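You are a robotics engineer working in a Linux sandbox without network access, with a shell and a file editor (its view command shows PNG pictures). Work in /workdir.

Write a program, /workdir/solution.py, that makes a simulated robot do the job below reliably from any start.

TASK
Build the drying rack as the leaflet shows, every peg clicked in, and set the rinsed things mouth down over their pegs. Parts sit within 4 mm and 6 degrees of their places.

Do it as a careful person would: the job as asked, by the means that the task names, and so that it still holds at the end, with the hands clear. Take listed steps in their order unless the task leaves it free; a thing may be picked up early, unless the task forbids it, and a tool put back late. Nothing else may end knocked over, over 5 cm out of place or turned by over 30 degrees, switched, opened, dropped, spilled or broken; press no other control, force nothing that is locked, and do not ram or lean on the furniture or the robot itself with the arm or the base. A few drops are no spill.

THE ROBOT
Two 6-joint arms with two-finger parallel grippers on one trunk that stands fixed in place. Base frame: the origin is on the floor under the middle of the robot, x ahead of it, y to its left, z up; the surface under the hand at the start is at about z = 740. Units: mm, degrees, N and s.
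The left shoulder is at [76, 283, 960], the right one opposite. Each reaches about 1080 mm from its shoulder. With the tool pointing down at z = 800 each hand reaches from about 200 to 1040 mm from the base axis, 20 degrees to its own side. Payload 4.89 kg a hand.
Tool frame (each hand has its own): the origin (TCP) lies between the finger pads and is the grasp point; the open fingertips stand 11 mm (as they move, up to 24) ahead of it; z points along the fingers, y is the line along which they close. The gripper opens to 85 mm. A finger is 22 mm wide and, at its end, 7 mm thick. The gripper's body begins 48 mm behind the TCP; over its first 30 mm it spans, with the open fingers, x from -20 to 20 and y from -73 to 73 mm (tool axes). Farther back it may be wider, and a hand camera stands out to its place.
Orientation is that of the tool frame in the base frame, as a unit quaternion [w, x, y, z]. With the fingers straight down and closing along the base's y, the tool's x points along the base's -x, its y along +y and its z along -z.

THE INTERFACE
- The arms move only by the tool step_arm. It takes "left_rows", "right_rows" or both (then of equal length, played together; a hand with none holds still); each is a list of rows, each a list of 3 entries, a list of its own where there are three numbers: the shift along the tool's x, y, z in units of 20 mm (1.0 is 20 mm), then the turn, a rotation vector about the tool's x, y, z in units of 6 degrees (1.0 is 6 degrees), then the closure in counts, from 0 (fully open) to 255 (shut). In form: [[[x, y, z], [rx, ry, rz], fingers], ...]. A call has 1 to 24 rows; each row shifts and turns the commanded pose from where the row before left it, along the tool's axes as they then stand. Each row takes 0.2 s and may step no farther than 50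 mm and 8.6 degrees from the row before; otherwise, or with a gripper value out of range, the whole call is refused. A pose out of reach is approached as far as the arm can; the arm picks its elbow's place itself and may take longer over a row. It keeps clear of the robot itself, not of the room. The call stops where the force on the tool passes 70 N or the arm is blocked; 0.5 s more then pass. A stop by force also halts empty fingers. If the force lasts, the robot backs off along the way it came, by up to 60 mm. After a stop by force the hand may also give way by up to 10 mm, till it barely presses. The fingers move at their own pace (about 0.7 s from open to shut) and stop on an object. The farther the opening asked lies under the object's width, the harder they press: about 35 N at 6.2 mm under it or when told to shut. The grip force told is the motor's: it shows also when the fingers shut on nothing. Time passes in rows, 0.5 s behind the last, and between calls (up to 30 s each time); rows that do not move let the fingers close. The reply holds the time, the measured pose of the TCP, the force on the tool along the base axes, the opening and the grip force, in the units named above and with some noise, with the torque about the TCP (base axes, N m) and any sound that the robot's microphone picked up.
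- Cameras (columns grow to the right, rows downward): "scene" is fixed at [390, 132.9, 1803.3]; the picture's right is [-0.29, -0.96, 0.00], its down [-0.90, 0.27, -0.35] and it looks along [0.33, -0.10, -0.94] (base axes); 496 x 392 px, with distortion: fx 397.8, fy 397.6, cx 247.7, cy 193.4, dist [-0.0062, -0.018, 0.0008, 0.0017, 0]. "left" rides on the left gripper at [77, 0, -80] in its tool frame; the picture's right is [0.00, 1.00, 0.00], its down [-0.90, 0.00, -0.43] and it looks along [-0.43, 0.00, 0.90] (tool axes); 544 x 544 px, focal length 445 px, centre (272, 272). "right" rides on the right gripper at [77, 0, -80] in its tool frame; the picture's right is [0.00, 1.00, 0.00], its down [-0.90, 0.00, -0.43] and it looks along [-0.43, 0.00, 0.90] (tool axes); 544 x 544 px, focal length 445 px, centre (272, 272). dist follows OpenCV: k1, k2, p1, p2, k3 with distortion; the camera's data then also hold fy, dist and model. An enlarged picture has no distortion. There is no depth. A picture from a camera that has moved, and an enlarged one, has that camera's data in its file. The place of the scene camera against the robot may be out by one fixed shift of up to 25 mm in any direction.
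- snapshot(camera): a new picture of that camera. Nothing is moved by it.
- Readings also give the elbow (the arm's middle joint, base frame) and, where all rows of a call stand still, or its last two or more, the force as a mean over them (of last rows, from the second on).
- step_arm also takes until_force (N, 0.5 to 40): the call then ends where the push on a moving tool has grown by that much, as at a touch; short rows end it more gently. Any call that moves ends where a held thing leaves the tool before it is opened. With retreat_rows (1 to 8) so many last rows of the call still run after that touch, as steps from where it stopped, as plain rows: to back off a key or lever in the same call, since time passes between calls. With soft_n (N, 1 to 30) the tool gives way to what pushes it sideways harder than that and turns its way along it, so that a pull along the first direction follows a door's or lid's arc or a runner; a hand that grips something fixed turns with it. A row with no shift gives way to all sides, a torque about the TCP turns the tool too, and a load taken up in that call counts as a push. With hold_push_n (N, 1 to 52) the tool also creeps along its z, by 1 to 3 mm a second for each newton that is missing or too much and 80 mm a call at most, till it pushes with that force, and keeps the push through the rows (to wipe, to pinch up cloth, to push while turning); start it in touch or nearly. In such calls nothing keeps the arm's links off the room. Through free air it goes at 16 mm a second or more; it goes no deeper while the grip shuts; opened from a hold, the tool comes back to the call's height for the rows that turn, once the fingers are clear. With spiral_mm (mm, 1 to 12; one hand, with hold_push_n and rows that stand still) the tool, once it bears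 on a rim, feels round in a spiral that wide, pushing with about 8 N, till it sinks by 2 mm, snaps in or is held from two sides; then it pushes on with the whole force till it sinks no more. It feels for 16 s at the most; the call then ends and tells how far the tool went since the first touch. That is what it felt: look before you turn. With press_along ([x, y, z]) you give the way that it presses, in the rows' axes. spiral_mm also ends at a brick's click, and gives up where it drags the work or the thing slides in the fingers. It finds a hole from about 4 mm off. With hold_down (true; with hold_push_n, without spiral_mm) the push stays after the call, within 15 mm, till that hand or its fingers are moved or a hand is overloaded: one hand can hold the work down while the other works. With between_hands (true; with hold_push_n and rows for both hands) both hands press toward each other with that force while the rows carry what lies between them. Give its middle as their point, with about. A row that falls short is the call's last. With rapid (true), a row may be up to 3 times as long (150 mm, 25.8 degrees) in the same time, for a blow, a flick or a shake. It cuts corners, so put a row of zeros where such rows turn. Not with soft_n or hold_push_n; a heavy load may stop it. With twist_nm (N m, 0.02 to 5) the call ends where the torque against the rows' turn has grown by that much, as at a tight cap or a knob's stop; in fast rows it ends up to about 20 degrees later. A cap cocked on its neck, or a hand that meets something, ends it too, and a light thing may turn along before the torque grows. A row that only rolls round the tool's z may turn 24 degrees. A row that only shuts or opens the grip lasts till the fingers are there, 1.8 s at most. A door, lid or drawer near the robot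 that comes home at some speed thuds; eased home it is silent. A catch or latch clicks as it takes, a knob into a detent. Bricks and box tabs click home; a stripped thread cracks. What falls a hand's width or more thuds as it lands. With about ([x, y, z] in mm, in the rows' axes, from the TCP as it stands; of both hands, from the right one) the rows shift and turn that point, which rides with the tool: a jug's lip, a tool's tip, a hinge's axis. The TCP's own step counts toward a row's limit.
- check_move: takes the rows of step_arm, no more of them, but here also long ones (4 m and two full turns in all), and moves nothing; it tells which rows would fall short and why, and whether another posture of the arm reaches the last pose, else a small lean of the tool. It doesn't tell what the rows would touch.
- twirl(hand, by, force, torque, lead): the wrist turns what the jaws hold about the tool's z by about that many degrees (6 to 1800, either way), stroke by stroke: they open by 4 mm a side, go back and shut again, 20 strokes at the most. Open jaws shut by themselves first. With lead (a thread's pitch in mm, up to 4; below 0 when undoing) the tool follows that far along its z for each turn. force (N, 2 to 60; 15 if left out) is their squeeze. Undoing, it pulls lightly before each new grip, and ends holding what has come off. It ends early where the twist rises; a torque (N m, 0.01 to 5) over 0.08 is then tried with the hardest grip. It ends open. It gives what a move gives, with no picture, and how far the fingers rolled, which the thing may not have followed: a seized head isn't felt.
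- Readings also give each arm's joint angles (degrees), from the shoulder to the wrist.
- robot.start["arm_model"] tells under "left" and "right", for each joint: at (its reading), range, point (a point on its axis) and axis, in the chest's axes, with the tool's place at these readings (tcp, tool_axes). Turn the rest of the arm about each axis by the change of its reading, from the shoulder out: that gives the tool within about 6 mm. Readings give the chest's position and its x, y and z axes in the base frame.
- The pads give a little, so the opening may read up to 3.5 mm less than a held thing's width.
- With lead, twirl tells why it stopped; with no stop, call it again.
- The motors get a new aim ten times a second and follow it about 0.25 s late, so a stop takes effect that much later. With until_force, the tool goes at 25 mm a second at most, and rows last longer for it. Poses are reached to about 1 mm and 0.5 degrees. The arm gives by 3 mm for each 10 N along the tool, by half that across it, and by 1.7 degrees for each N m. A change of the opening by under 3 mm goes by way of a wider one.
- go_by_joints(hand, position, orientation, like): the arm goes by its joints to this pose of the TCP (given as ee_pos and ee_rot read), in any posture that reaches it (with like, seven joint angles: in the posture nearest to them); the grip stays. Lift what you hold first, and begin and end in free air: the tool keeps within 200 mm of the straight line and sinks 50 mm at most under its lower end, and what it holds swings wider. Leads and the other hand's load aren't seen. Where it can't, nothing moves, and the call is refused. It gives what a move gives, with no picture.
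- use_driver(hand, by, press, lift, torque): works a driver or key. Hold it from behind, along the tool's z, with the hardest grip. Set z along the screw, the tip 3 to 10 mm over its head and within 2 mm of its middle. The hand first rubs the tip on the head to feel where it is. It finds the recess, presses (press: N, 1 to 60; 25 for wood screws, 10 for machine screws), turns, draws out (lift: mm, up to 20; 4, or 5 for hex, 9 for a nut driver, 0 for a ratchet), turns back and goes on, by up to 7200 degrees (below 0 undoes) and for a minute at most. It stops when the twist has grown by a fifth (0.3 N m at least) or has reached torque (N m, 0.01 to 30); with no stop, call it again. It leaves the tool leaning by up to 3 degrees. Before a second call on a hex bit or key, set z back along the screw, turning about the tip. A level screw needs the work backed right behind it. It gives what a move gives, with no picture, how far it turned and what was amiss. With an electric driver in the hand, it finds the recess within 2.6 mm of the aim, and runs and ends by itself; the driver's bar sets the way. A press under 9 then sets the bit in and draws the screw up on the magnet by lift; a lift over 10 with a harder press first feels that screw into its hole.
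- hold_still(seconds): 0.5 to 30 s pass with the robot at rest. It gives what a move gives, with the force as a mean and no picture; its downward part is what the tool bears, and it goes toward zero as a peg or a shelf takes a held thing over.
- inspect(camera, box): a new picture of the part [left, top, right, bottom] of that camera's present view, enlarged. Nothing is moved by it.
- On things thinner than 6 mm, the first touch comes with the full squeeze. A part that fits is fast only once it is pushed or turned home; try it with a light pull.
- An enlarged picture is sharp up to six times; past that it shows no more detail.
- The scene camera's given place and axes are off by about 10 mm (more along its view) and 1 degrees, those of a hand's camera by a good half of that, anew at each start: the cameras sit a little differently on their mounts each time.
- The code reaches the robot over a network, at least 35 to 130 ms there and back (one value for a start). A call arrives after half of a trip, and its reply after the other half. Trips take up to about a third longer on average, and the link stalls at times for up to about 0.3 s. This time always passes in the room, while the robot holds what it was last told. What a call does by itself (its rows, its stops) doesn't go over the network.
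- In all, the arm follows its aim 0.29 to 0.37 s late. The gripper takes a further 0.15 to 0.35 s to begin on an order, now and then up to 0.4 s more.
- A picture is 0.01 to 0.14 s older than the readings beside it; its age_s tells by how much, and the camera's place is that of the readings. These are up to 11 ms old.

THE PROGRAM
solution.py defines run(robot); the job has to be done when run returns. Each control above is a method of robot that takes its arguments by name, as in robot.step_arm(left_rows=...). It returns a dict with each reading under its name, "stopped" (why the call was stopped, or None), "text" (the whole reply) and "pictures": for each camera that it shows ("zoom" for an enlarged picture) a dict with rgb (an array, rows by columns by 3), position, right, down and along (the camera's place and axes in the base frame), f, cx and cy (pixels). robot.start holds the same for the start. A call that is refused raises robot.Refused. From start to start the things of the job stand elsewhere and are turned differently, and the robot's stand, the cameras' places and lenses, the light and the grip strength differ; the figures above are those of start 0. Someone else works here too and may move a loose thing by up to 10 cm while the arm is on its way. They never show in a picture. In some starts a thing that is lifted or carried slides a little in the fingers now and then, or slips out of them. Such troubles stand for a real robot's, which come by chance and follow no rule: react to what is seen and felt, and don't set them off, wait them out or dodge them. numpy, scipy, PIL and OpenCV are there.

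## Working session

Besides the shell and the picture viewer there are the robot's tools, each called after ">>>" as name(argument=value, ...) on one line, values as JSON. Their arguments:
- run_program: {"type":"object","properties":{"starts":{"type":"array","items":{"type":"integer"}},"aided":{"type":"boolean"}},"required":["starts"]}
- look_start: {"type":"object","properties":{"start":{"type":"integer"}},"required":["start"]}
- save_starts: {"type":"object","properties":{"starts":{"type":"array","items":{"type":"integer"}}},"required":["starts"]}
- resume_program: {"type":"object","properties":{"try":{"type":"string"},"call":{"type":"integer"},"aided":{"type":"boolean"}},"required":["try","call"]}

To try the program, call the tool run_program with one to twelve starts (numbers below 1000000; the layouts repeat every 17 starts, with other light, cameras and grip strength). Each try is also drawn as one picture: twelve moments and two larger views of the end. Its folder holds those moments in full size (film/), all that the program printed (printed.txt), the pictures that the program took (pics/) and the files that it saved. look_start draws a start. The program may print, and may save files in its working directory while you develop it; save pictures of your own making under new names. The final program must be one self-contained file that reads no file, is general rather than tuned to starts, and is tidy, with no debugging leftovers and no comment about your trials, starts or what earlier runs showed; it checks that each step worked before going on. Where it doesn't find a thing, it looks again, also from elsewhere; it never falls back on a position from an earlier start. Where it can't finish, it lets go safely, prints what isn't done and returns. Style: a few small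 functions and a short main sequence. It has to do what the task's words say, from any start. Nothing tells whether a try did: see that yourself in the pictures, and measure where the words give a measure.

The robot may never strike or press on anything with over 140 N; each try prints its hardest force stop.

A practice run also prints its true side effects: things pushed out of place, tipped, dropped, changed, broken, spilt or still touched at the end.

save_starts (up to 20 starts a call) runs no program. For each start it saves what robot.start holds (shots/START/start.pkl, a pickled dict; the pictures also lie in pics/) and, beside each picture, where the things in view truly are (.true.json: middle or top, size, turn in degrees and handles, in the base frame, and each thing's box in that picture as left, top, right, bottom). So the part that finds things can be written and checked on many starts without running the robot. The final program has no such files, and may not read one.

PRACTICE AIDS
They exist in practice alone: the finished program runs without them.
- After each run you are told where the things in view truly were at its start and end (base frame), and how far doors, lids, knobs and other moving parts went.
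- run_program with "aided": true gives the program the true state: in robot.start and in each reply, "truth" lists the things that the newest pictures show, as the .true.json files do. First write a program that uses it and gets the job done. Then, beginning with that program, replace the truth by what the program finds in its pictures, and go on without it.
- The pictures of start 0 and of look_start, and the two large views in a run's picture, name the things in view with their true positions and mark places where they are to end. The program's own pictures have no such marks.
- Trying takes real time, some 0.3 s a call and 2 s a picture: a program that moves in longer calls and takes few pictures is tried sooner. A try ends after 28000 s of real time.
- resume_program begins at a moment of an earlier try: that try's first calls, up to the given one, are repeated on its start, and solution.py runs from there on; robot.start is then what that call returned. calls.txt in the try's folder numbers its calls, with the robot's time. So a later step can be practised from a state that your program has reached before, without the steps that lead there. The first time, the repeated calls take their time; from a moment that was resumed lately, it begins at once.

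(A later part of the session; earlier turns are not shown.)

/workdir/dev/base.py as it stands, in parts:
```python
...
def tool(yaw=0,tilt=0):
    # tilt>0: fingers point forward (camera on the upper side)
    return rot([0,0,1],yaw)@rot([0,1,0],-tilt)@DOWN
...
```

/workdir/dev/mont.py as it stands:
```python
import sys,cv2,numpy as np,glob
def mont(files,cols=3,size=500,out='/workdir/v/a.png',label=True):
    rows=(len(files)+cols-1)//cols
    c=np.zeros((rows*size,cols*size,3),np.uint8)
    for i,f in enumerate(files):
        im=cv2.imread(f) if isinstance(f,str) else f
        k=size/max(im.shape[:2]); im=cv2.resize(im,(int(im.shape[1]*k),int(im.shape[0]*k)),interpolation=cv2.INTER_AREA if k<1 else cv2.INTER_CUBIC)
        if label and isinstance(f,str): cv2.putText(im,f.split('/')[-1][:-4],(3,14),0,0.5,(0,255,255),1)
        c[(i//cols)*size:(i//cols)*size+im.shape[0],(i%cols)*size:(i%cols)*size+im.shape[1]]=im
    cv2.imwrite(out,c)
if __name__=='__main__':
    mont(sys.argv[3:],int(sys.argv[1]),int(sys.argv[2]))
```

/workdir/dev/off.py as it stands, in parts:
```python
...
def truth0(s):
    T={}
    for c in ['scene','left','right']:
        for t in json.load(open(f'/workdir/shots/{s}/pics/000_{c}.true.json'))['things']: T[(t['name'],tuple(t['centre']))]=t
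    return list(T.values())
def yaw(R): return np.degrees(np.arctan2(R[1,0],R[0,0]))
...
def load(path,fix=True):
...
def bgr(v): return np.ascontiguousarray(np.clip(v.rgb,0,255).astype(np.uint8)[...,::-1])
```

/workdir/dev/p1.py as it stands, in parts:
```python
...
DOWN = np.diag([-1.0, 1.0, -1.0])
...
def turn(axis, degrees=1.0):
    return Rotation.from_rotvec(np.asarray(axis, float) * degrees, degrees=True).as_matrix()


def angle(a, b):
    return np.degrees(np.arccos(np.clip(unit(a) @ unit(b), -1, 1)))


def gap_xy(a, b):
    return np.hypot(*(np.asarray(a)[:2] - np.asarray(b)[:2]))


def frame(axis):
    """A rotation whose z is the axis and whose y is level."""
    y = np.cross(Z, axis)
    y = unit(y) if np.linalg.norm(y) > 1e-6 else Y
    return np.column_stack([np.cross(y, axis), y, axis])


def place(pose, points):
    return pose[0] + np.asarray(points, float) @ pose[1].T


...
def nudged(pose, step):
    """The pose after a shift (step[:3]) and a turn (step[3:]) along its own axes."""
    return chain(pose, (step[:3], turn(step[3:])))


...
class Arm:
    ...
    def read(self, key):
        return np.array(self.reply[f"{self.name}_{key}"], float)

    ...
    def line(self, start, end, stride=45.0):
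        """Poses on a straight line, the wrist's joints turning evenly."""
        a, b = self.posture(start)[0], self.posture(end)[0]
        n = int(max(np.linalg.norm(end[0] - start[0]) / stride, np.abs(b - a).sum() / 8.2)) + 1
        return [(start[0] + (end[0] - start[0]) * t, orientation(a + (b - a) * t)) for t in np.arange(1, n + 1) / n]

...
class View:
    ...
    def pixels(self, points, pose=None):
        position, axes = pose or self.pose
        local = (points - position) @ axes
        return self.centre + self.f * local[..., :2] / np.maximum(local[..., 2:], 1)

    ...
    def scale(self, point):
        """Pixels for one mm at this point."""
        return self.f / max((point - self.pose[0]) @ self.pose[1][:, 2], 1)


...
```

```bash
cd /workdir; cat >> dev/off.py <<'EOF'
RUNS={int(p.split('start')[1]):p for p in sorted(glob.glob('/workdir/runs/01[123]_*'))}
RUNS[24]='/workdir/runs/012_start24'
EOF
cat > /tmp/b.py <<'EOF'
exec(open('/workdir/dev/off.py').read())
ims=[]
for s,p in sorted(RUNS.items())+[(24,'runs/013_start24')]:
    st,V=load(p)
    H=[v for v in V if v.tag=='deckheld']
    for v in H:
        t=[t for t in v.truth if t['name']=='peg deck']
        if t: t=t[0]; print(s,(np.array(t['centre'])-v.tool[0])@v.tool[1],round((t['yaw']-yaw(v.tool[1])+90)%180-90,1),t['tilt'],end=' | ')
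    print()
    if s in(17,25,28,24): ims+=[bgr(H[-1])]
mont(ims,3,500)
EOF
python /tmp/b.py; cat runs/013_start24/calls.txt | sed -n 14,28p
```

```text
17 [ 1.43 -5.95 25.73] 0.1 1 | 17 [ 0.74 -5.54 25.89] 0.0 1 | 
18 [ 0.06 -5.62 25.91] 0.2 1 | 18 [ 0.05 -5.59 25.42] -0.2 2 | 
19 [ 0.14 -6.14 26.21] 0.4 2 | 19 [ 0.19 -6.4  26.4 ] -0.2 2 | 
20 [-1.01 -6.18 24.7 ] -0.0 0 | 20 [-0.06 -6.24 24.69] -0.1 1 | 
21 [-0.49 -6.13 26.17] 0.3 1 | 21 [-0.55 -6.63 26.34] -0.3 1 | 
22 [-0.3  -6.35 25.47] 0.2 0 | 22 [-0.58 -5.34 25.8 ] -0.2 1 | 
23 [ 0.2  -5.6  30.71] 0.0 1 | 23 [-0.29 -6.36 30.51] 0.3 1 | 
24 [ 0.71 -6.17 24.59] 0.3 1 | 24 [ 1.45 -6.27 24.91] 0.2 1 | 
25 [-2.62 -5.75 21.59] -0.4 1 | 25 [-2.26 -6.03 21.72] 0.2 1 | 
26 [ 0.46 -5.89 25.67] 0.4 1 | 26 [ 0.92 -6.57 25.98] -0.2 1 | 
27 [-0.29 -6.19 27.4 ] -0.5 1 | 27 [-0.95 -5.38 26.89] 0.0 0 | 
28 [-2.39 -6.08 25.21] 0.4 2 | 28 [-2.03 -5.7  24.91] 0.0 2 | 
29 [-2.54 -5.47 24.68] -0.3 0 | 29 [-2.11 -6.48 24.89] -0.2 0 | 
30 [-0.32 -6.16 24.79] 0.3 3 | 30 [ 0.1 -5.8 31. ] -0.2 3 | 
31 [ 0.7  -5.75 24.61] -0.5 0 | 31 [-0.04 -6.18 24.02] 0.2 0 | 
32 [ 1.25  5.98 26.  ] -0.4 1 | 32 [ 1.78  6.2  25.68] 0.2 1 | 
33 [ 0.38 -6.14 25.89] -0.2 0 | 33 [-0.27 -6.07 25.78] -0.3 0 | 
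24 [  1.76  -4.98 131.  ] 0.3 1 | 24 [363.32 -87.35  48.55] 62.9 1 | 
14 24.8 s step_arm
15 24.9 s snapshot
16 28.8 s step_arm
17 30.5 s step_arm
18 32.2 s step_arm
19 34.2 s step_arm
20 34.3 s snapshot
21 38.2 s step_arm
22 38.3 s snapshot
23 41.0 s step_arm
24 42.5 s step_arm
25 43.9 s step_arm
26 48.3 s step_arm
27 50.6 s step_arm
28 50.7 s snapshot
```

View /workdir/v/a.png

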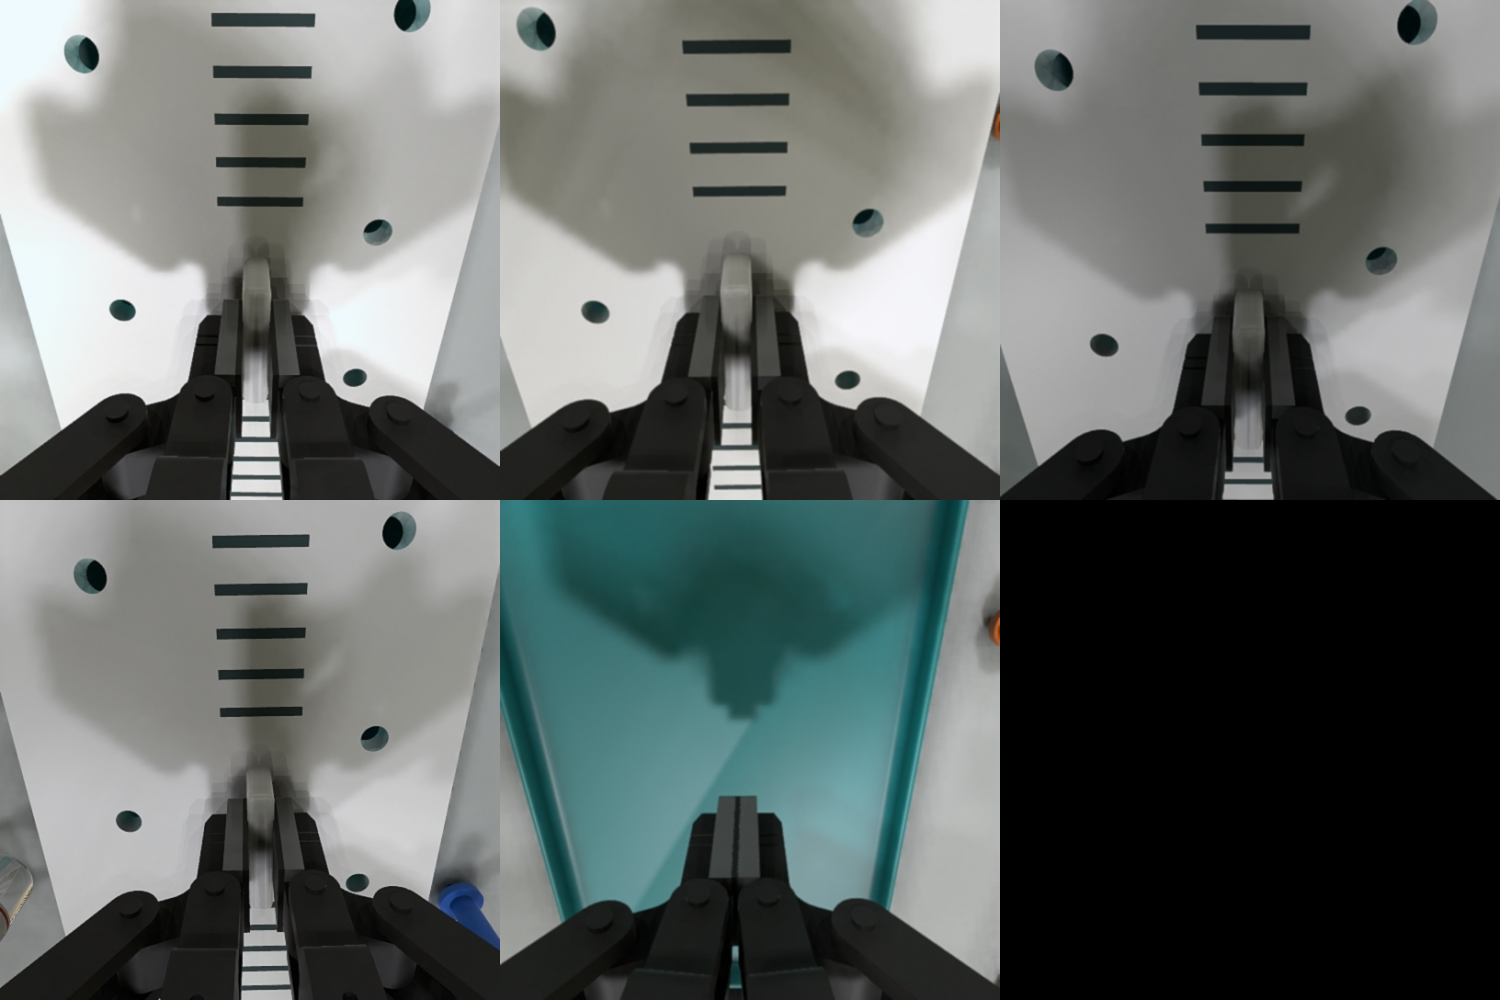

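```bash
cd /workdir; cat > /tmp/b.py <<'EOF'
exec(open('/workdir/dev/off.py').read())
for s,p in sorted(RUNS.items()):
    st,V=load(p)
    S=[v for v in V if v.tag=='survey']
    if not S: continue
    P=[]
    for (x,yl,yr) in ((480,420,-80),(480,200,-300),(480,-20,-520),(740,-20,-520),(740,200,-300),(740,420,-80)): P+=[(x,yl,1050),(x,yr,1050)]
    E=np.array([v.tool[0] for v in S])-P
    A=np.array([Rotation.from_matrix(v.tool[1]@DOWN.T).as_rotvec(degrees=True) for v in S])
    print(s,'L',E[0::2].mean(0).round(1),E[0::2].std(0).round(1),'R',E[1::2].mean(0).round(1),E[1::2].std(0).round(1),'rot',A[0::2].mean(0).round(2),A[1::2].mean(0).round(2),A[1::2].std(0).round(2))
    if s in(25,28): print(E[1::2].T)
EOF
python /tmp/b.py
```

```text
17 L [-1.2 -2.6  2. ] [1.5 1.8 3. ] R [-0.5 -3.3 -2.9] [0.8 0.9 1.5] rot [0.34 0.15 0.11] [0.1  0.11 0.32] [0.1  0.07 0.04]
18 L [ 2.2  2.9 -4.1] [2.3 1.7 2.2] R [-2.2  0.1 -1.1] [1.  0.4 0.7] rot [-0.65  0.06 -0.34] [ 0.06  0.11 -0.11] [0.09 0.   0.  ]
19 L [ 1.   1.8 -1. ] [1.1 1.5 2.4] R [-2.1  0.2 -1.9] [2.  0.5 0.8] rot [-0.46 -0.17  0.  ] [-0.   -0.04  0.08] [0.07 0.05 0.05]
20 L [ 0.5  0.6 -1.4] [0.6 0.6 0.8] R [-1.3 -0.6  0.3] [0.4 0.4 0.2] rot [-0.25  0.02 -0.23] [ 0.11  0.21 -0.13] [0.09 0.08 0.04]
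21 L [-1.5 -0.7  0.1] [1.6 0.9 1.3] R [-0.  -0.1 -2. ] [1.1 1.1 0.9] rot [-0.02 -0.4   0.11] [-0.23  0.   -0.06] [0.13 0.   0.06]
22 L [ 0.8  0.2 -0.2] [1.  0.5 0.7] R [-0.5  0.3  0. ] [1.3 0.7 0.7] rot [-0.25  0.19 -0.34] [-0.08 -0.13 -0.02] [0.11 0.04 0.04]
23 L [-1.7 -1.9  1. ] [0.8 0.3 0.8] R [-1.2 -1.1  0.7] [0.6 0.6 0.7] rot [ 0.38 -0.11  0.15] [ 0.04  0.1  -0.1 ] [0.11 0.04 0.08]
25 L [-0.  -3.3  3.1] [0.8 1.5 2. ] R [ 1.9  0.2 -1.4] [1.4 1.4 1.3] rot [ 0.63 -0.11  0.11] [0.06 0.1  0.  ] [0.09 0.04 0.  ]
[[ 2.8  1.5  2.2 -1.1  2.5  3.3]
 [ 2.2  1.3  0.4  0.6 -1.6 -1.4]
 [-1.8 -1.5 -1.2 -0.3  0.3 -3.8]]
26 L [-0.7 -2.1  0.8] [1.6 1.7 3.2] R [-0.3  1.1 -1.5] [2.6 1.  1.8] rot [ 0.36  0.11 -0.21] [0.15 0.04 0.1 ] [0.11 0.09 0.04]
27 L [-0.2 -4.3  1.8] [1.2 1.7 3. ] R [-0.8 -2.1 -0.1] [1.2 0.6 1.7] rot [0.52 0.23 0.  ] [-0.06 -0.   -0.06] [0.11 0.07 0.25]
28 L [-0.8 -1.  -0.3] [0.6 0.4 0.9] R [-1.   0.2  1.8] [1.1 1.  0.7] rot [-0.11  0.11 -0.11] [-0.19  0.23 -0.21] [0.09 0.   0.04]
[[ 0.1 -1.5 -2.1 -2.4 -1.   0.8]
 [ 1.1  1.6  0.8 -1.  -1.  -0.4]
 [ 1.6  1.8  2.6  2.9  1.4  0.7]]
29 L [ 0.3 -1.9  2.8] [1.5 0.6 1.6] R [-1.3  0.3 -0.4] [0.7 0.7 0.4] rot [ 0.42 -0.11 -0.32] [-0.13  0.1   0.  ] [0.08 0.04 0.  ]
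30 L [ 1.1  0.8 -1.6] [1.6 2.  1.5] R [0.2 0.3 0.7] [0.6 1.6 0.5] rot [-0.21  0.17 -0.23] [0.1  0.23 0.11] [0.1  0.07 0.  ]
31 L [-0.2  0.2  0.2] [1.1 0.5 0.7] R [ 2.   1.4 -0.9] [0.7 0.3 0.9] rot [0.19 0.13 0.11] [0.1  0.02 0.31] [0.08 0.1  0.05]
32 L [ 0.4 -1.1  0.7] [0.4 1.  1.5] R [-0.3 -1.2 -0.3] [2.2 1.8 1.4] rot [-0.32  0.23  0.23] [0.06 0.06 0.11] [0.09 0.09 0.  ]
33 L [-0.7  0.2 -0.9] [1.  0.6 0.6] R [-0.7 -0.9  0.3] [0.4 0.5 0.8] rot [0.   0.   0.11] [0.11 0.1  0.11] [0.07 0.04 0.  ]
```

```bash
cd /workdir
cat >> dev/off.py <<'EOF'
def all_truth(V,st=None):
    "latest truth of the survey and close views"
    T={}
    for v in V:
        if v.tag in('survey','calR') or isinstance(v.tag,tuple):
            for t in v.truth or []: T[(t['name'],)+tuple(np.round(np.array(t['centre'][:2])/8))]=t
    out=[]
    for t in T.values():
        if not any(o['name']==t['name'] and gap_xy(o['centre'],t['centre'])<6 for o in out): out.append(t)
    return out
EOF
cat > /tmp/b.py <<'EOF'
exec(open('/workdir/dev/off.py').read())
names=set()
for s,p in sorted(RUNS.items()):
    st,V=load(p); T=all_truth(V)+truth0(s); names|={t['name'] for t in T}
    f=lambda n:sorted({(tuple(int(c) for c in t['centre']),int(t['yaw'])) for t in T if t['name']==n})
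    print(s%17,f('drip tray'),f('leaflet'),f('job tray'))
print(names)
print([t for t in T if t['name']=='leaflet'][0],[t for t in T if t['name']=='job tray'])
EOF
python /tmp/b.py
```

```text
0 [((665, -38, 748), -90)] [((952, -12, 873), -92)] [((685, -313, 746), -78), ((686, 267, 749), -102)]
1 [((615, -88, 748), -90)] [((882, -89, 873), -91)] [((635, -363, 746), -78), ((635, 218, 749), -102)]
2 [((715, -88, 748), -90)] [((955, -88, 873), -90)] [((701, -408, 746), -81), ((736, 217, 749), -102)]
3 [((615, -88, 748), -90)] [] []
4 [((477, -132, 748), -2)] [((926, -142, 873), -81)] [((675, 182, 749), -102), ((685, -413, 746), -78)]
5 [((615, 12, 748), -90)] [] []
6 [((615, -38, 748), -90)] [((885, -35, 873), -99)] [((628, 265, 749), -100), ((635, -313, 746), -78)]
7 [((665, -138, 748), -90)] [((927, -138, 873), -95)] [((667, 185, 749), -98), ((685, -413, 746), 0)]
8 [((615, -88, 748), -90)] [] []
9 [((665, -38, 748), -90)] [((943, -69, 873), -95)] [((685, -313, 746), -78), ((698, 292, 749), -103)]
10 [((615, -88, 748), -90)] [((867, -65, 873), -95)] [((635, 247, 749), -100)]
11 [((715, -38, 748), -90)] [] []
12 [((665, -188, 748), -90)] [((905, -188, 873), -90)] [((685, -463, 746), -78), ((685, 119, 749), -100)]
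13 [((615, 12, 748), -90)] [] []
14 [((567, -151, 748), 11)] [] []
15 [((665, -38, 748), -90)] [] []
16 [((615, -88, 748), -90)] [((903, -98, 873), -95)] [((635, -363, 746), -78), ((636, 217, 749), -102)]
{'measuring cup', 'leaflet', 'short peg', 'drip tray', 'rinsed bottle', 'job tray', 'lens pot', 'lens towel', 'peg deck', 'yellow funnel', 'tall peg'}
{'name': 'leaflet', 'centre': [903.0, -98.0, 873.0], 'size': [420.0, 193.0, 265.0], 'yaw': -95.0, 'tilt': 0, 'foot_top_z': [740.0, 1005.0]} [{'name': 'job tray', 'centre': [636.0, 217.0, 749.0], 'size': [280.0, 260.0, 18.0], 'yaw': -102.0, 'tilt': 0, 'foot_top_z': [740.0, 758.0]}, {'name': 'job tray', 'centre': [635.0, -363.0, 746.0], 'size': [230.0, 260.0, 12.0], 'yaw': -78.0, 'tilt': 0, 'foot_top_z': [740.0, 752.0]}]
```

```bash
cd /workdir; cat > /tmp/b.py <<'EOF'
exec(open('/workdir/dev/off.py').read())
ims=[]
for s,p in sorted(RUNS.items()):
    st,V=load(p)
    C=[v for v in V if isinstance(v.tag,tuple) and 'peg' in v.tag[1]['name']]
    for v in C[::2]:
        t=v.tag[1]; im=bgr(v); im=(255*(im/255.)**0.6).astype(np.uint8); cv2.putText(im,f"L{s%17} {t['name'][:5]} {[int(c) for c in t['centre']]} t{t['tilt']}",(5,30),0,0.9,(0,0,255),2); ims.append(im)
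print(len(ims),v.rgb.shape); mont(ims,5,380)
EOF
python /tmp/b.py
```

```text
19 (544, 544, 3)
```

View /workdir/v/a.png

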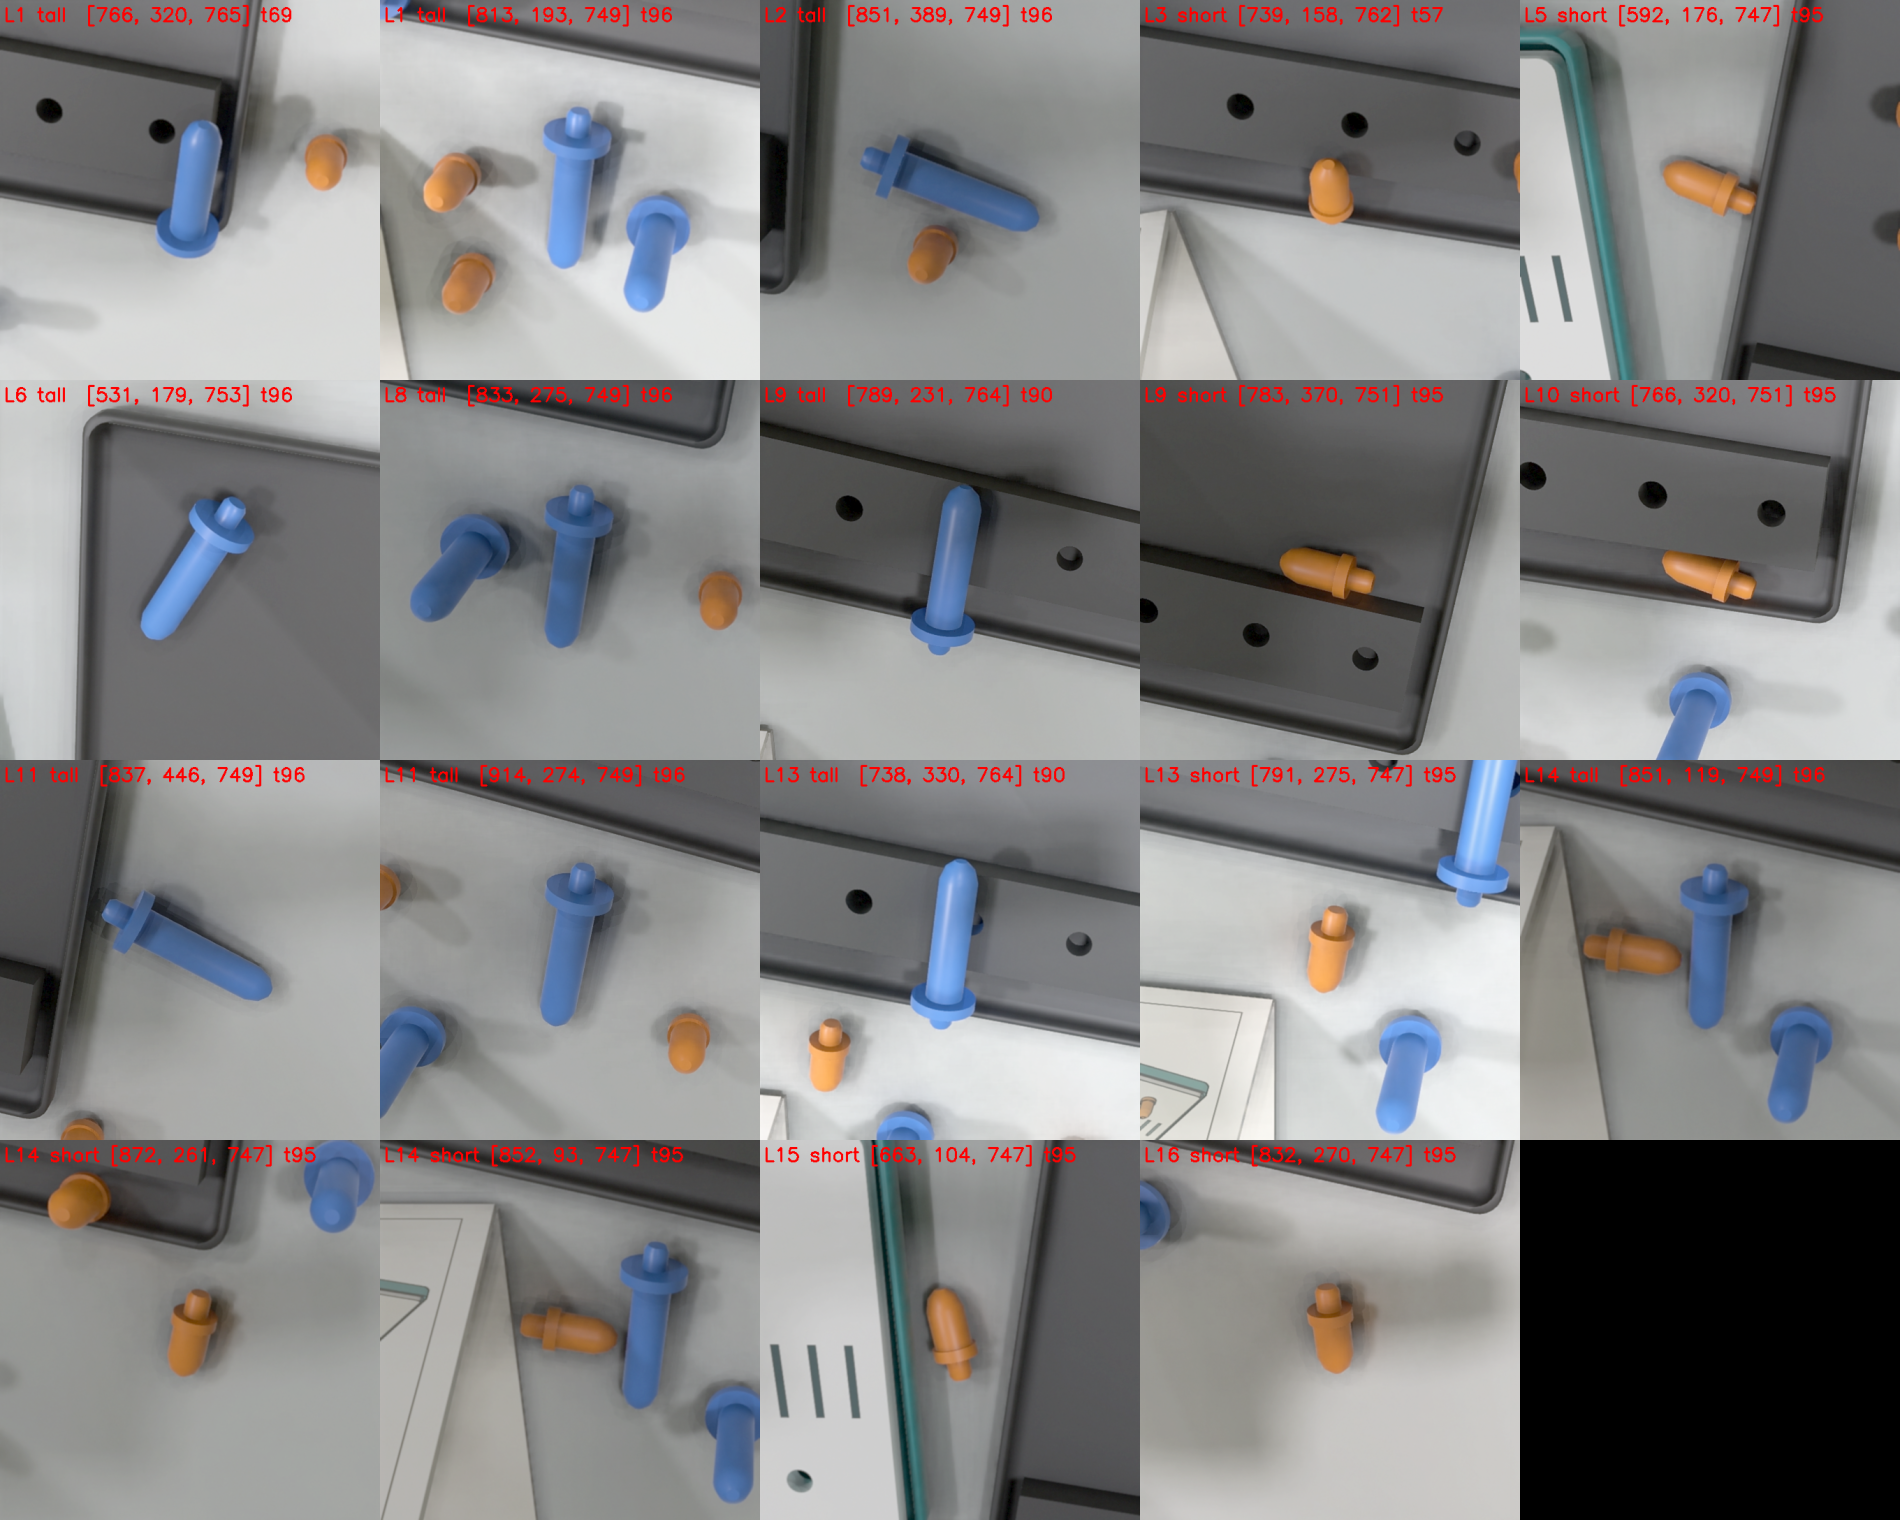

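```bash
cd /workdir; cat > /tmp/b.py <<'EOF'
exec(open('/workdir/dev/off.py').read())
ims=[]
for s,p in sorted(RUNS.items()):
    st,V=load(p)
    C=[v for v in V if isinstance(v.tag,tuple) and 'cup' in v.tag[1]['name']]
    if not C or s not in (17,18,20,23,25,30,31,33): continue
    t=C[0].tag[1]; P=np.array(t['centre'])
    S=[v for v in V if v.tag=='survey']; S.sort(key=lambda v:np.linalg.norm(v.pixels(P)-[272,230]))
    for v in [C[0]]+S[:2]:
        u=v.pixels(P); h=38*v.scale(P)
        M=np.array([[2*h/300,0,u[0]-h],[0,2*h/300,u[1]-h]])
        im=cv2.warpAffine(bgr(v),M,(300,300),flags=cv2.WARP_INVERSE_MAP|cv2.INTER_CUBIC); im=(255*(im/255.)**0.7).astype(np.uint8); cv2.putText(im,f"{s}",(5,20),0,0.7,(0,0,255),2); ims.append(im)
mont(ims,6,300)
EOF
python /tmp/b.py
```

```text
(no output)
```

View /workdir/v/a.png

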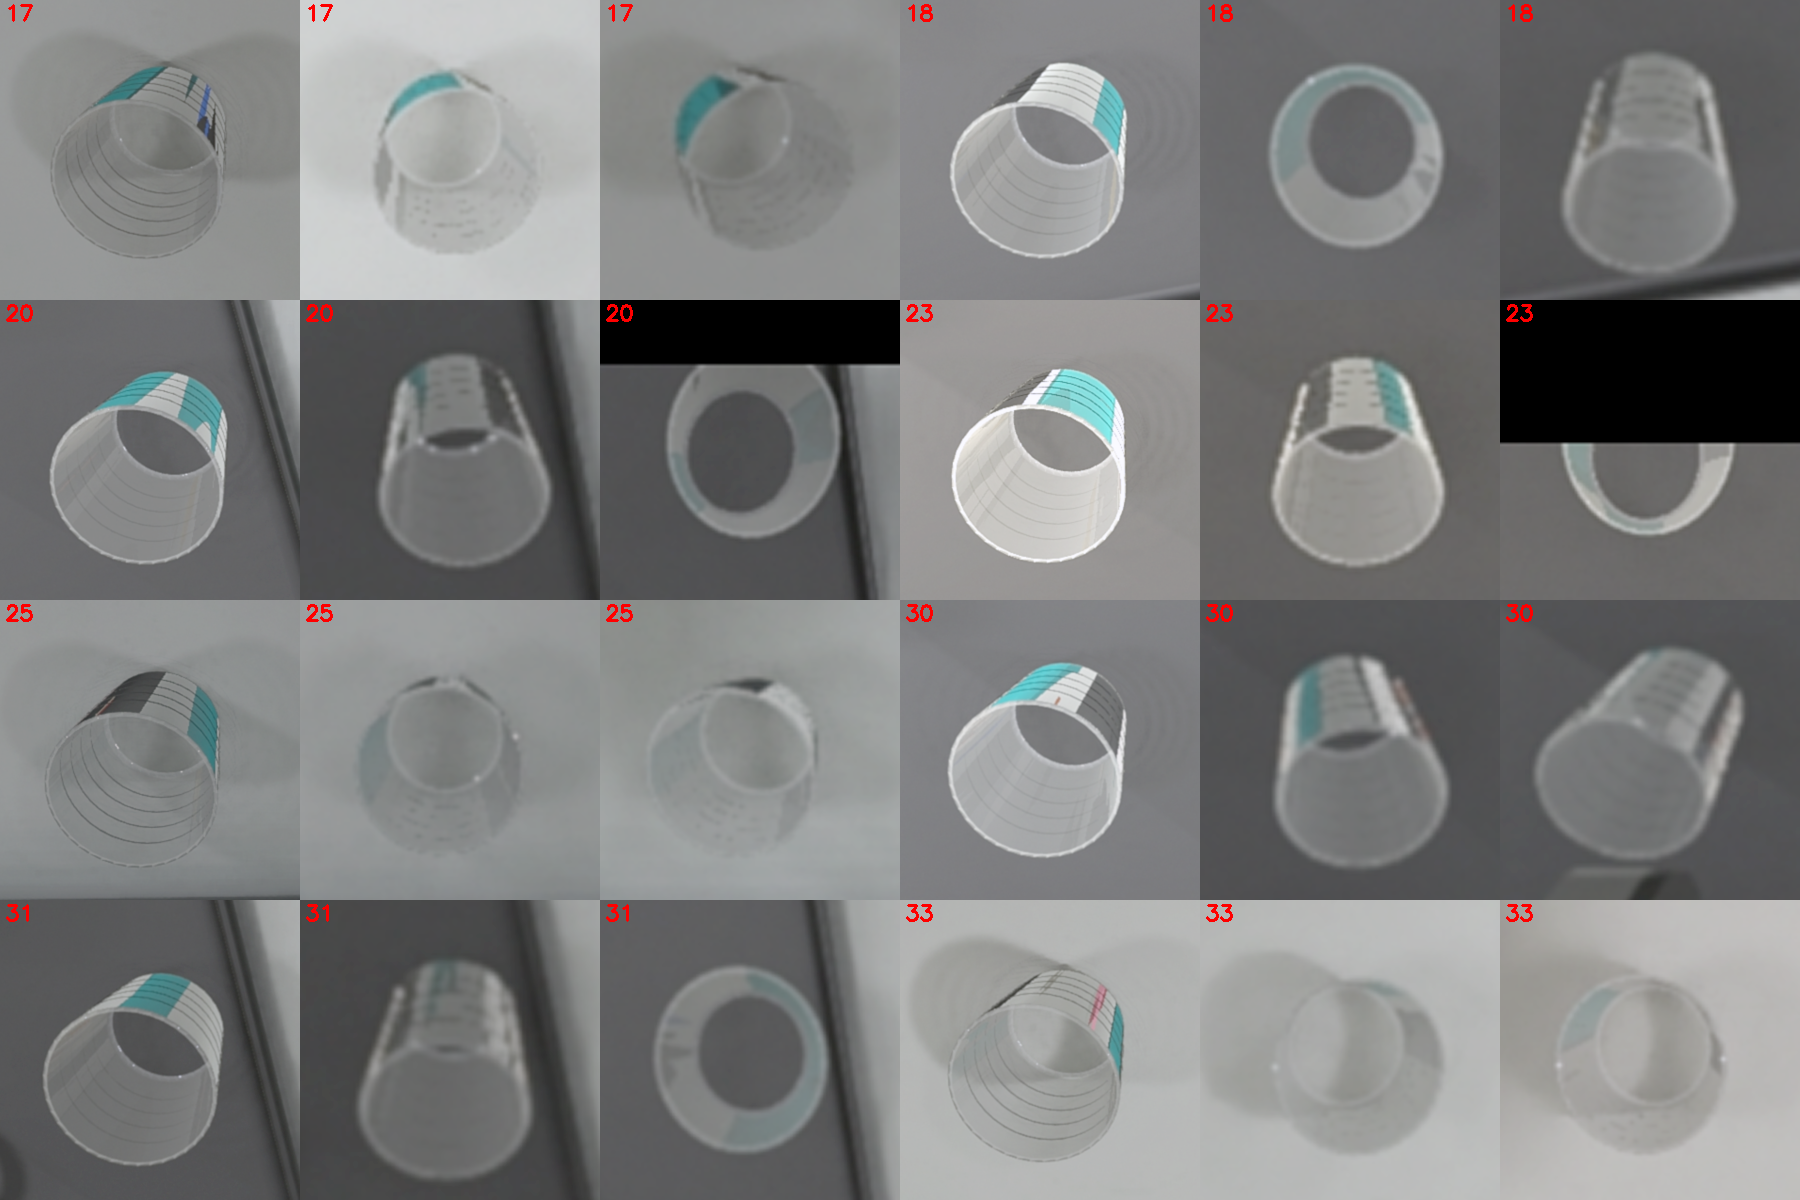

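```bash
cd /workdir; cat > /tmp/b.py <<'EOF'
exec(open('/workdir/dev/off.py').read())
ims=[]
for s,p in sorted(RUNS.items()):
    if s not in (17,23,25,30): continue
    st,V=load(p)
    C=[v for v in V if isinstance(v.tag,tuple) and 'bottle' in v.tag[1]['name']]
    t=C[0].tag[1]; P=np.array(t['centre'])
    S=[v for v in V if v.tag=='survey']; S.sort(key=lambda v:np.linalg.norm(v.pixels(P)-[272,230]))
    for v in C+S[:2]:
        u=v.pixels(P); h=52*v.scale(P)
        M=np.array([[2*h/380,0,u[0]-h],[0,2*h/380,u[1]-h]])
        im=cv2.warpAffine(bgr(v),M,(380,380),flags=cv2.WARP_INVERSE_MAP|cv2.INTER_CUBIC); im=(255*(im/255.)**0.7).astype(np.uint8); cv2.putText(im,f"{s}",(5,20),0,0.7,(0,0,255),2); ims.append(im)
mont(ims,4,380)
EOF
python /tmp/b.py
```

```text
(no output)
```

View /workdir/v/a.png

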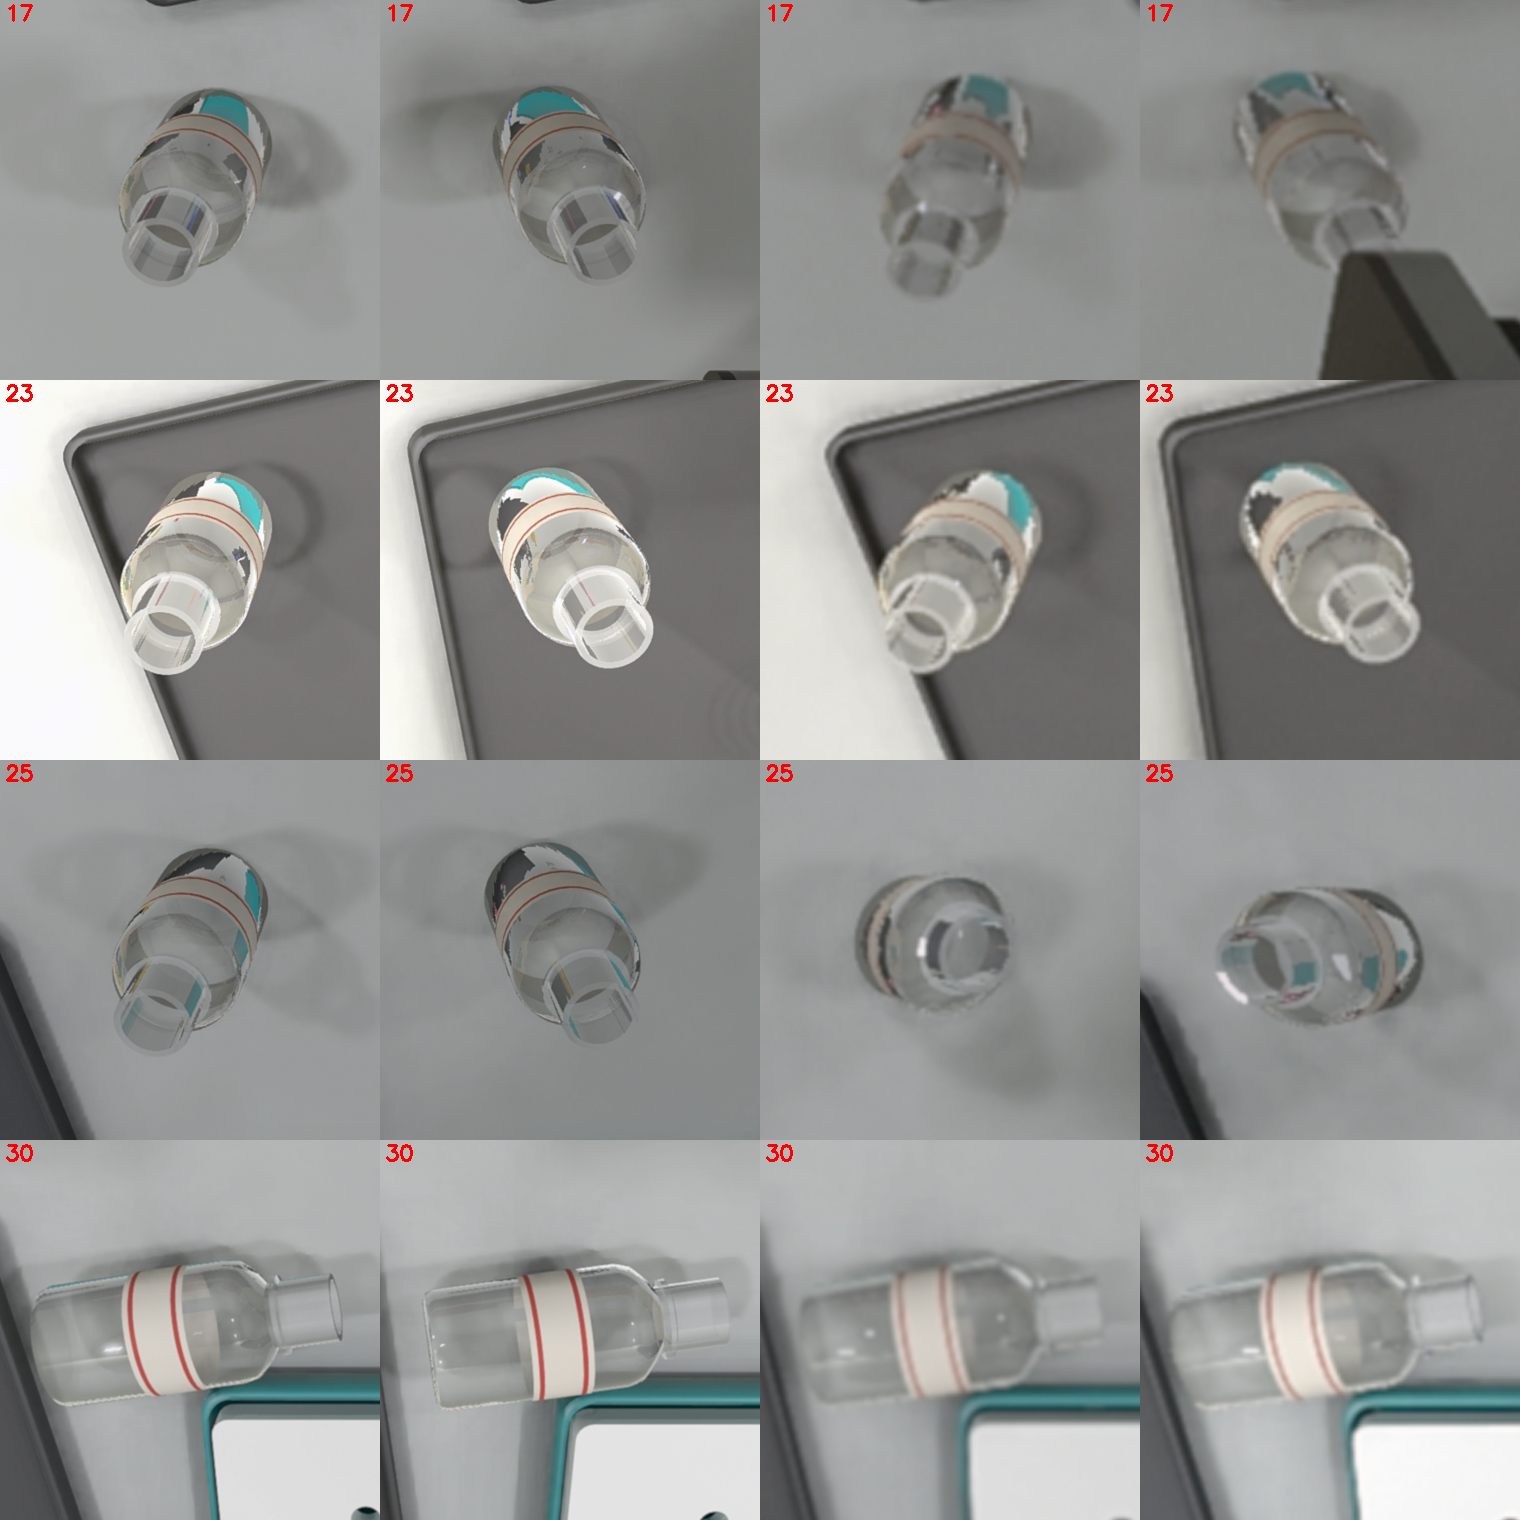

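```bash
cd /workdir; cat > dev/p2.py <<'EOF'


# ---------------------------------------------------------------- shapes and how they are fitted to pictures

RANDOM = np.random.default_rng(0)


def circle(centre, radius, step=3.0):
    """Points on a level circle, each with the piece of the line that it stands for."""
    n = max(6, int(2 * np.pi * radius / step))
    out = np.array([[np.cos(a), np.sin(a), 0] for a in np.arange(n) * 2 * np.pi / n])
    return np.hstack([centre + radius * out, np.cross(Z, out) * 2 * np.pi * radius / n])


def stroke(a, b, step):
    """The same for a straight line."""
    a, b = np.array(a, float), np.array(b, float)
    n = max(1, round(np.linalg.norm(b - a) / step))
    return np.array([[*(a + (b - a) * (i + 0.5) / n), *((b - a) / n)] for i in range(n)])


def rectangle(centre, half_x, half_y, step=8.0):
    corners = np.add(centre, [(-half_x, -half_y, 0), (half_x, -half_y, 0), (half_x, half_y, 0), (-half_x, half_y, 0)])
    return np.vstack([stroke(a, b, step) for a, b in zip(corners, np.roll(corners, 1, axis=0))])


class Shape:
    """Edges that show in a picture. With a colour (hue, least saturation), only that colour's edges count."""

    def __init__(self, edges, colour=None):
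        self.edges, self.colour = np.vstack(edges), colour

    def outline(self, eyes):
        return self.edges[None]


class Kind(Shape):
    """A round thing. Its profile of (height, radius) runs from the foot, the end that goes down onto the deck."""

    def __init__(self, name, profile, colour=None, rings=()):
        self.name, self.profile, self.length = name, np.array(profile, float), profile[-1][0]
        self.profile[:, 0] -= self.length / 2
        rings = [(s - self.length / 2, r) for s, r in rings]
        super().__init__([circle(s * Z, r) for s, r in [*self.profile, *rings]], colour)
        self.sides = np.vstack([stroke(a, b, 3) for a, b in zip(self.profile, self.profile[1:]) if b[0] > a[0]]).T

    def outline(self, eyes):
        s, r, rise, flare = self.sides
        x, y, z = eyes.T[..., None]
        half = np.arccos(np.clip((r + flare / rise * (z - s)) / np.hypot(x, y), -1, 1))
        parts = [np.broadcast_to(self.edges, (len(eyes), *self.edges.shape))]
        for a in (np.arctan2(y, x) + half, np.arctan2(y, x) - half):
            c, n = np.cos(a), np.sin(a)
            parts.append(np.stack(np.broadcast_arrays(r * c, r * n, s, flare * c, flare * n, rise), axis=-1))
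        return np.concatenate(parts, axis=1)


TALL_PEG = Kind("tall peg", [(0, 4), (8, 4), (8, 11), (12, 11), (12, 6.3), (54, 6.3), (59, 4.3), (62, 1.5)], (220, 0.5))
SHORT_PEG = Kind("short peg", [(0, 4), (8, 4), (8, 7.5), (11, 7.5), (11, 6.3), (24, 6.3), (29, 4.3), (32, 1.5)], (24, 0.55))
FUNNEL = Kind("funnel", [(0, 25.5), (4, 25.5), (34, 6), (56, 5)], (47, 0.55))
POT = Kind("pot", [(0, 16), (36, 16)], (344, 0.24))
CUP = Kind("cup", [(0, 20.5), (42, 16)], rings=[(9, 19.5), (17, 18.7), (25, 17.8), (33, 17), (40.5, 15.3)])
BOTTLE = Kind("bottle", [(0, 9), (13.5, 9), (15, 10.5), (25.5, 17), (79.5, 17)], rings=[(0, 7.3), (40.5, 17), (52.5, 17)])


def stain(view, colour):
    """How much each pixel has of this colour, from 0 to 1."""
    hue, saturation, value = cv2.split(cv2.cvtColor(view.rgb, cv2.COLOR_RGB2HSV))
    off = abs((hue - colour[0] + 180) % 360 - 180)
    return np.clip((14 - off) / 4, 0, 1) * np.clip(saturation / colour[1] * 1.6 - 0.6, 0, 1) * np.clip(value / 12 - 1, 0, 1)


@lru_cache(maxsize=120)
def edge_field(view, colour, blur):
    """For each pixel, the strength and the doubled direction of the edge near it."""
    if blur > 1:
        return cv2.GaussianBlur(edge_field(view, colour, 1), (0, 0), (blur ** 2 - 1) ** 0.5) * blur ** 0.8
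    image = cv2.GaussianBlur(stain(view, colour), (0, 0), 0.7)[..., None] if colour else np.sqrt(view.rgb + 8)
    gx, gy = (np.atleast_3d(cv2.Scharr(image, -1, *order, scale=1 / 32)) for order in ((1, 0), (0, 1)))
    energy = (gx * gx + gy * gy).sum(axis=2)
    floor = 0.01 if colour else 5 * np.median(energy) + 1e-4
    field = np.dstack([(gy * gy - gx * gx).sum(axis=2), -2 * (gx * gy).sum(axis=2)])
    return cv2.GaussianBlur(field / (cv2.dilate(energy, np.ones((5, 5))) + floor)[..., None], (0, 0), 1) * 1.6


def explained(shape, view, positions, rotations, blur):
    """For each of many poses, the length of the shape's outline that lies on edges in the picture."""
    eyes = np.einsum("ni,nij->nj", view.pose[0] - positions, rotations)
    outline = shape.outline(eyes).astype(np.float32).transpose(0, 2, 1)
    axes = (view.pose[1].T @ rotations).astype(np.float32)
    x, y, depth = (axes @ (outline[:, :3] - eyes[..., None].astype(np.float32))).transpose(1, 0, 2)
    dx, dy, dz = (axes @ outline[:, 3:]).transpose(1, 0, 2)
    x, y = x / np.maximum(depth, 1), y / np.maximum(depth, 1)
    dx, dy = dx - x * dz, dy - y * dz
    field = edge_field(view, shape.colour, 2 ** round(np.log2(max(1, blur * view.scale(positions.mean(axis=0))))))
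    found = cv2.remap(field, x * float(view.f) + float(view.centre[0]), y * float(view.f) + float(view.centre[1]), cv2.INTER_LINEAR)
    return ((found[..., 0] * (dx * dx - dy * dy) + found[..., 1] * 2 * dx * dy) / (np.hypot(dx, dy) + 1e-6)).sum(axis=1)


def refine(shape, views, pose, spread, blurs=(2.5, 1.2, 0.5, 0.25)):
    """Searches round a pose, by steps of about this spread along and about its own axes, for the best fit."""
    mean, scatter = np.zeros(6), np.eye(6)
    for blur in np.repeat(blurs, 4):
        trials = mean + RANDOM.standard_normal((120, 6)) @ scatter
        steps = trials * spread
        positions, rotations = place(pose, steps[:, :3]), pose[1] @ turn(steps[:, 3:])
        scores = sum(explained(shape, view, positions, rotations, blur) for view in views)
        best = trials[np.argsort(scores)[-18:]] - mean
        mean, scatter = mean + best.mean(axis=0), np.linalg.cholesky(0.75 * best.T @ best / 18 + 0.25 * scatter.T @ scatter).T
    return nudged(pose, mean * spread)


def fit_quality(shape, views, pose):
    """The length of outline that is found, in each picture."""
    return np.array([explained(shape, view, pose[0][None], pose[1][None], 0.5)[0] for view in views])
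EOF
cat >> dev/off.py <<'EOF'
KN={'tall peg':TALL_PEG,'short peg':SHORT_PEG,'yellow funnel':FUNNEL,'lens pot':POT,'measuring cup':CUP,'rinsed bottle':BOTTLE}
def things_truth(s,V):
    T=[]
    for t in all_truth(V)+truth0(s)+truth0(s%17):
        if t['name'] in KN and not any(o['name']==t['name'] and gap_xy(o['centre'],t['centre'])<6 for o in T): T.append(t)
    return T
def draw(v,shape,pose,im=None,k=1,col=(0,0,255)):
    im=bgr(v) if im is None else im
    eye=(v.pose[0]-pose[0])@pose[1]
    for q in v.pixels(place(pose,shape.outline(eye[None])[0][:,:3])): cv2.circle(im,tuple(((q+.5)*k*8-4).round().astype(int).clip(-9999,99999).tolist()),10,col,-1,cv2.LINE_AA,3)
    return im
def crop(v,shape,pose,h=45,n=380,gamma=.7):
    k=3 if v.f<600 else 1
    im=cv2.resize((255*(bgr(v)/255.)**gamma).astype(np.uint8),None,fx=k,fy=k,interpolation=cv2.INTER_CUBIC); draw(v,shape,pose,im,k)
    u=v.pixels(pose[0])*k; h=h*v.scale(pose[0])*k
    return cv2.warpAffine(im,np.array([[2*h/n,0,u[0]-h],[0,2*h/n,u[1]-h]]),(n,n),flags=cv2.WARP_INVERSE_MAP|cv2.INTER_LINEAR)
def seeing(views,p): return [v for v in views if np.all(abs(v.pixels(np.array(p))-272)<262)]
EOF
cat > /tmp/b.py <<'EOF'
exec(open('/workdir/dev/off.py').read())
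import time
res={}
ims=[]
for s,p in sorted(RUNS.items())[:9]:
    st,V=load(p); S=[v for v in V if v.tag=='survey']
    if not S: continue
    for t in things_truth(s,V):
        if t['tilt']>20: continue
        k=KN[t['name']]; P=np.array(t['centre']); W=seeing(S,P)
        pose=(P+RANDOM.normal(0,2,3),frame(Z if k in(TALL_PEG,SHORT_PEG,FUNNEL) else -Z))
        t0=time.time(); f=refine(k,W,pose,np.array([3,3,3,4,4,0.])); dt=time.time()-t0
        q=np.sort(fit_quality(k,W,f))[::-1]
        res.setdefault(k.name,[]).append([*(f[0]-P),angle(f[1][:,2],pose[1][:,2]),len(W),q[0],q[min(1,len(q)-1)],dt])
        if s==23 and len(res[k.name])%2==0 or s==23 and k in(CUP,POT,FUNNEL): ims.append(crop(W[0],k,f))
for k,r in res.items():
    r=np.array(r); print(k,len(r),'mean',r.mean(0),'std',r.std(0)[:4],'max',abs(r).max(0)[:4],'min',r.min(0)[4:7])
mont(ims,4,380)
EOF
python /tmp/b.py
```

```text
Traceback (most recent call last):
  File "/tmp/b.py", line 14, in <module>
    res.setdefault(k.name,[]).append([*(f[0]-P),angle(f[1][:,2],pose[1][:,2]),len(W),q[0],q[min(1,len(q)-1)],dt])
                                                                                     ~^^^
IndexError: index 0 is out of bounds for axis 0 with size 0
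```

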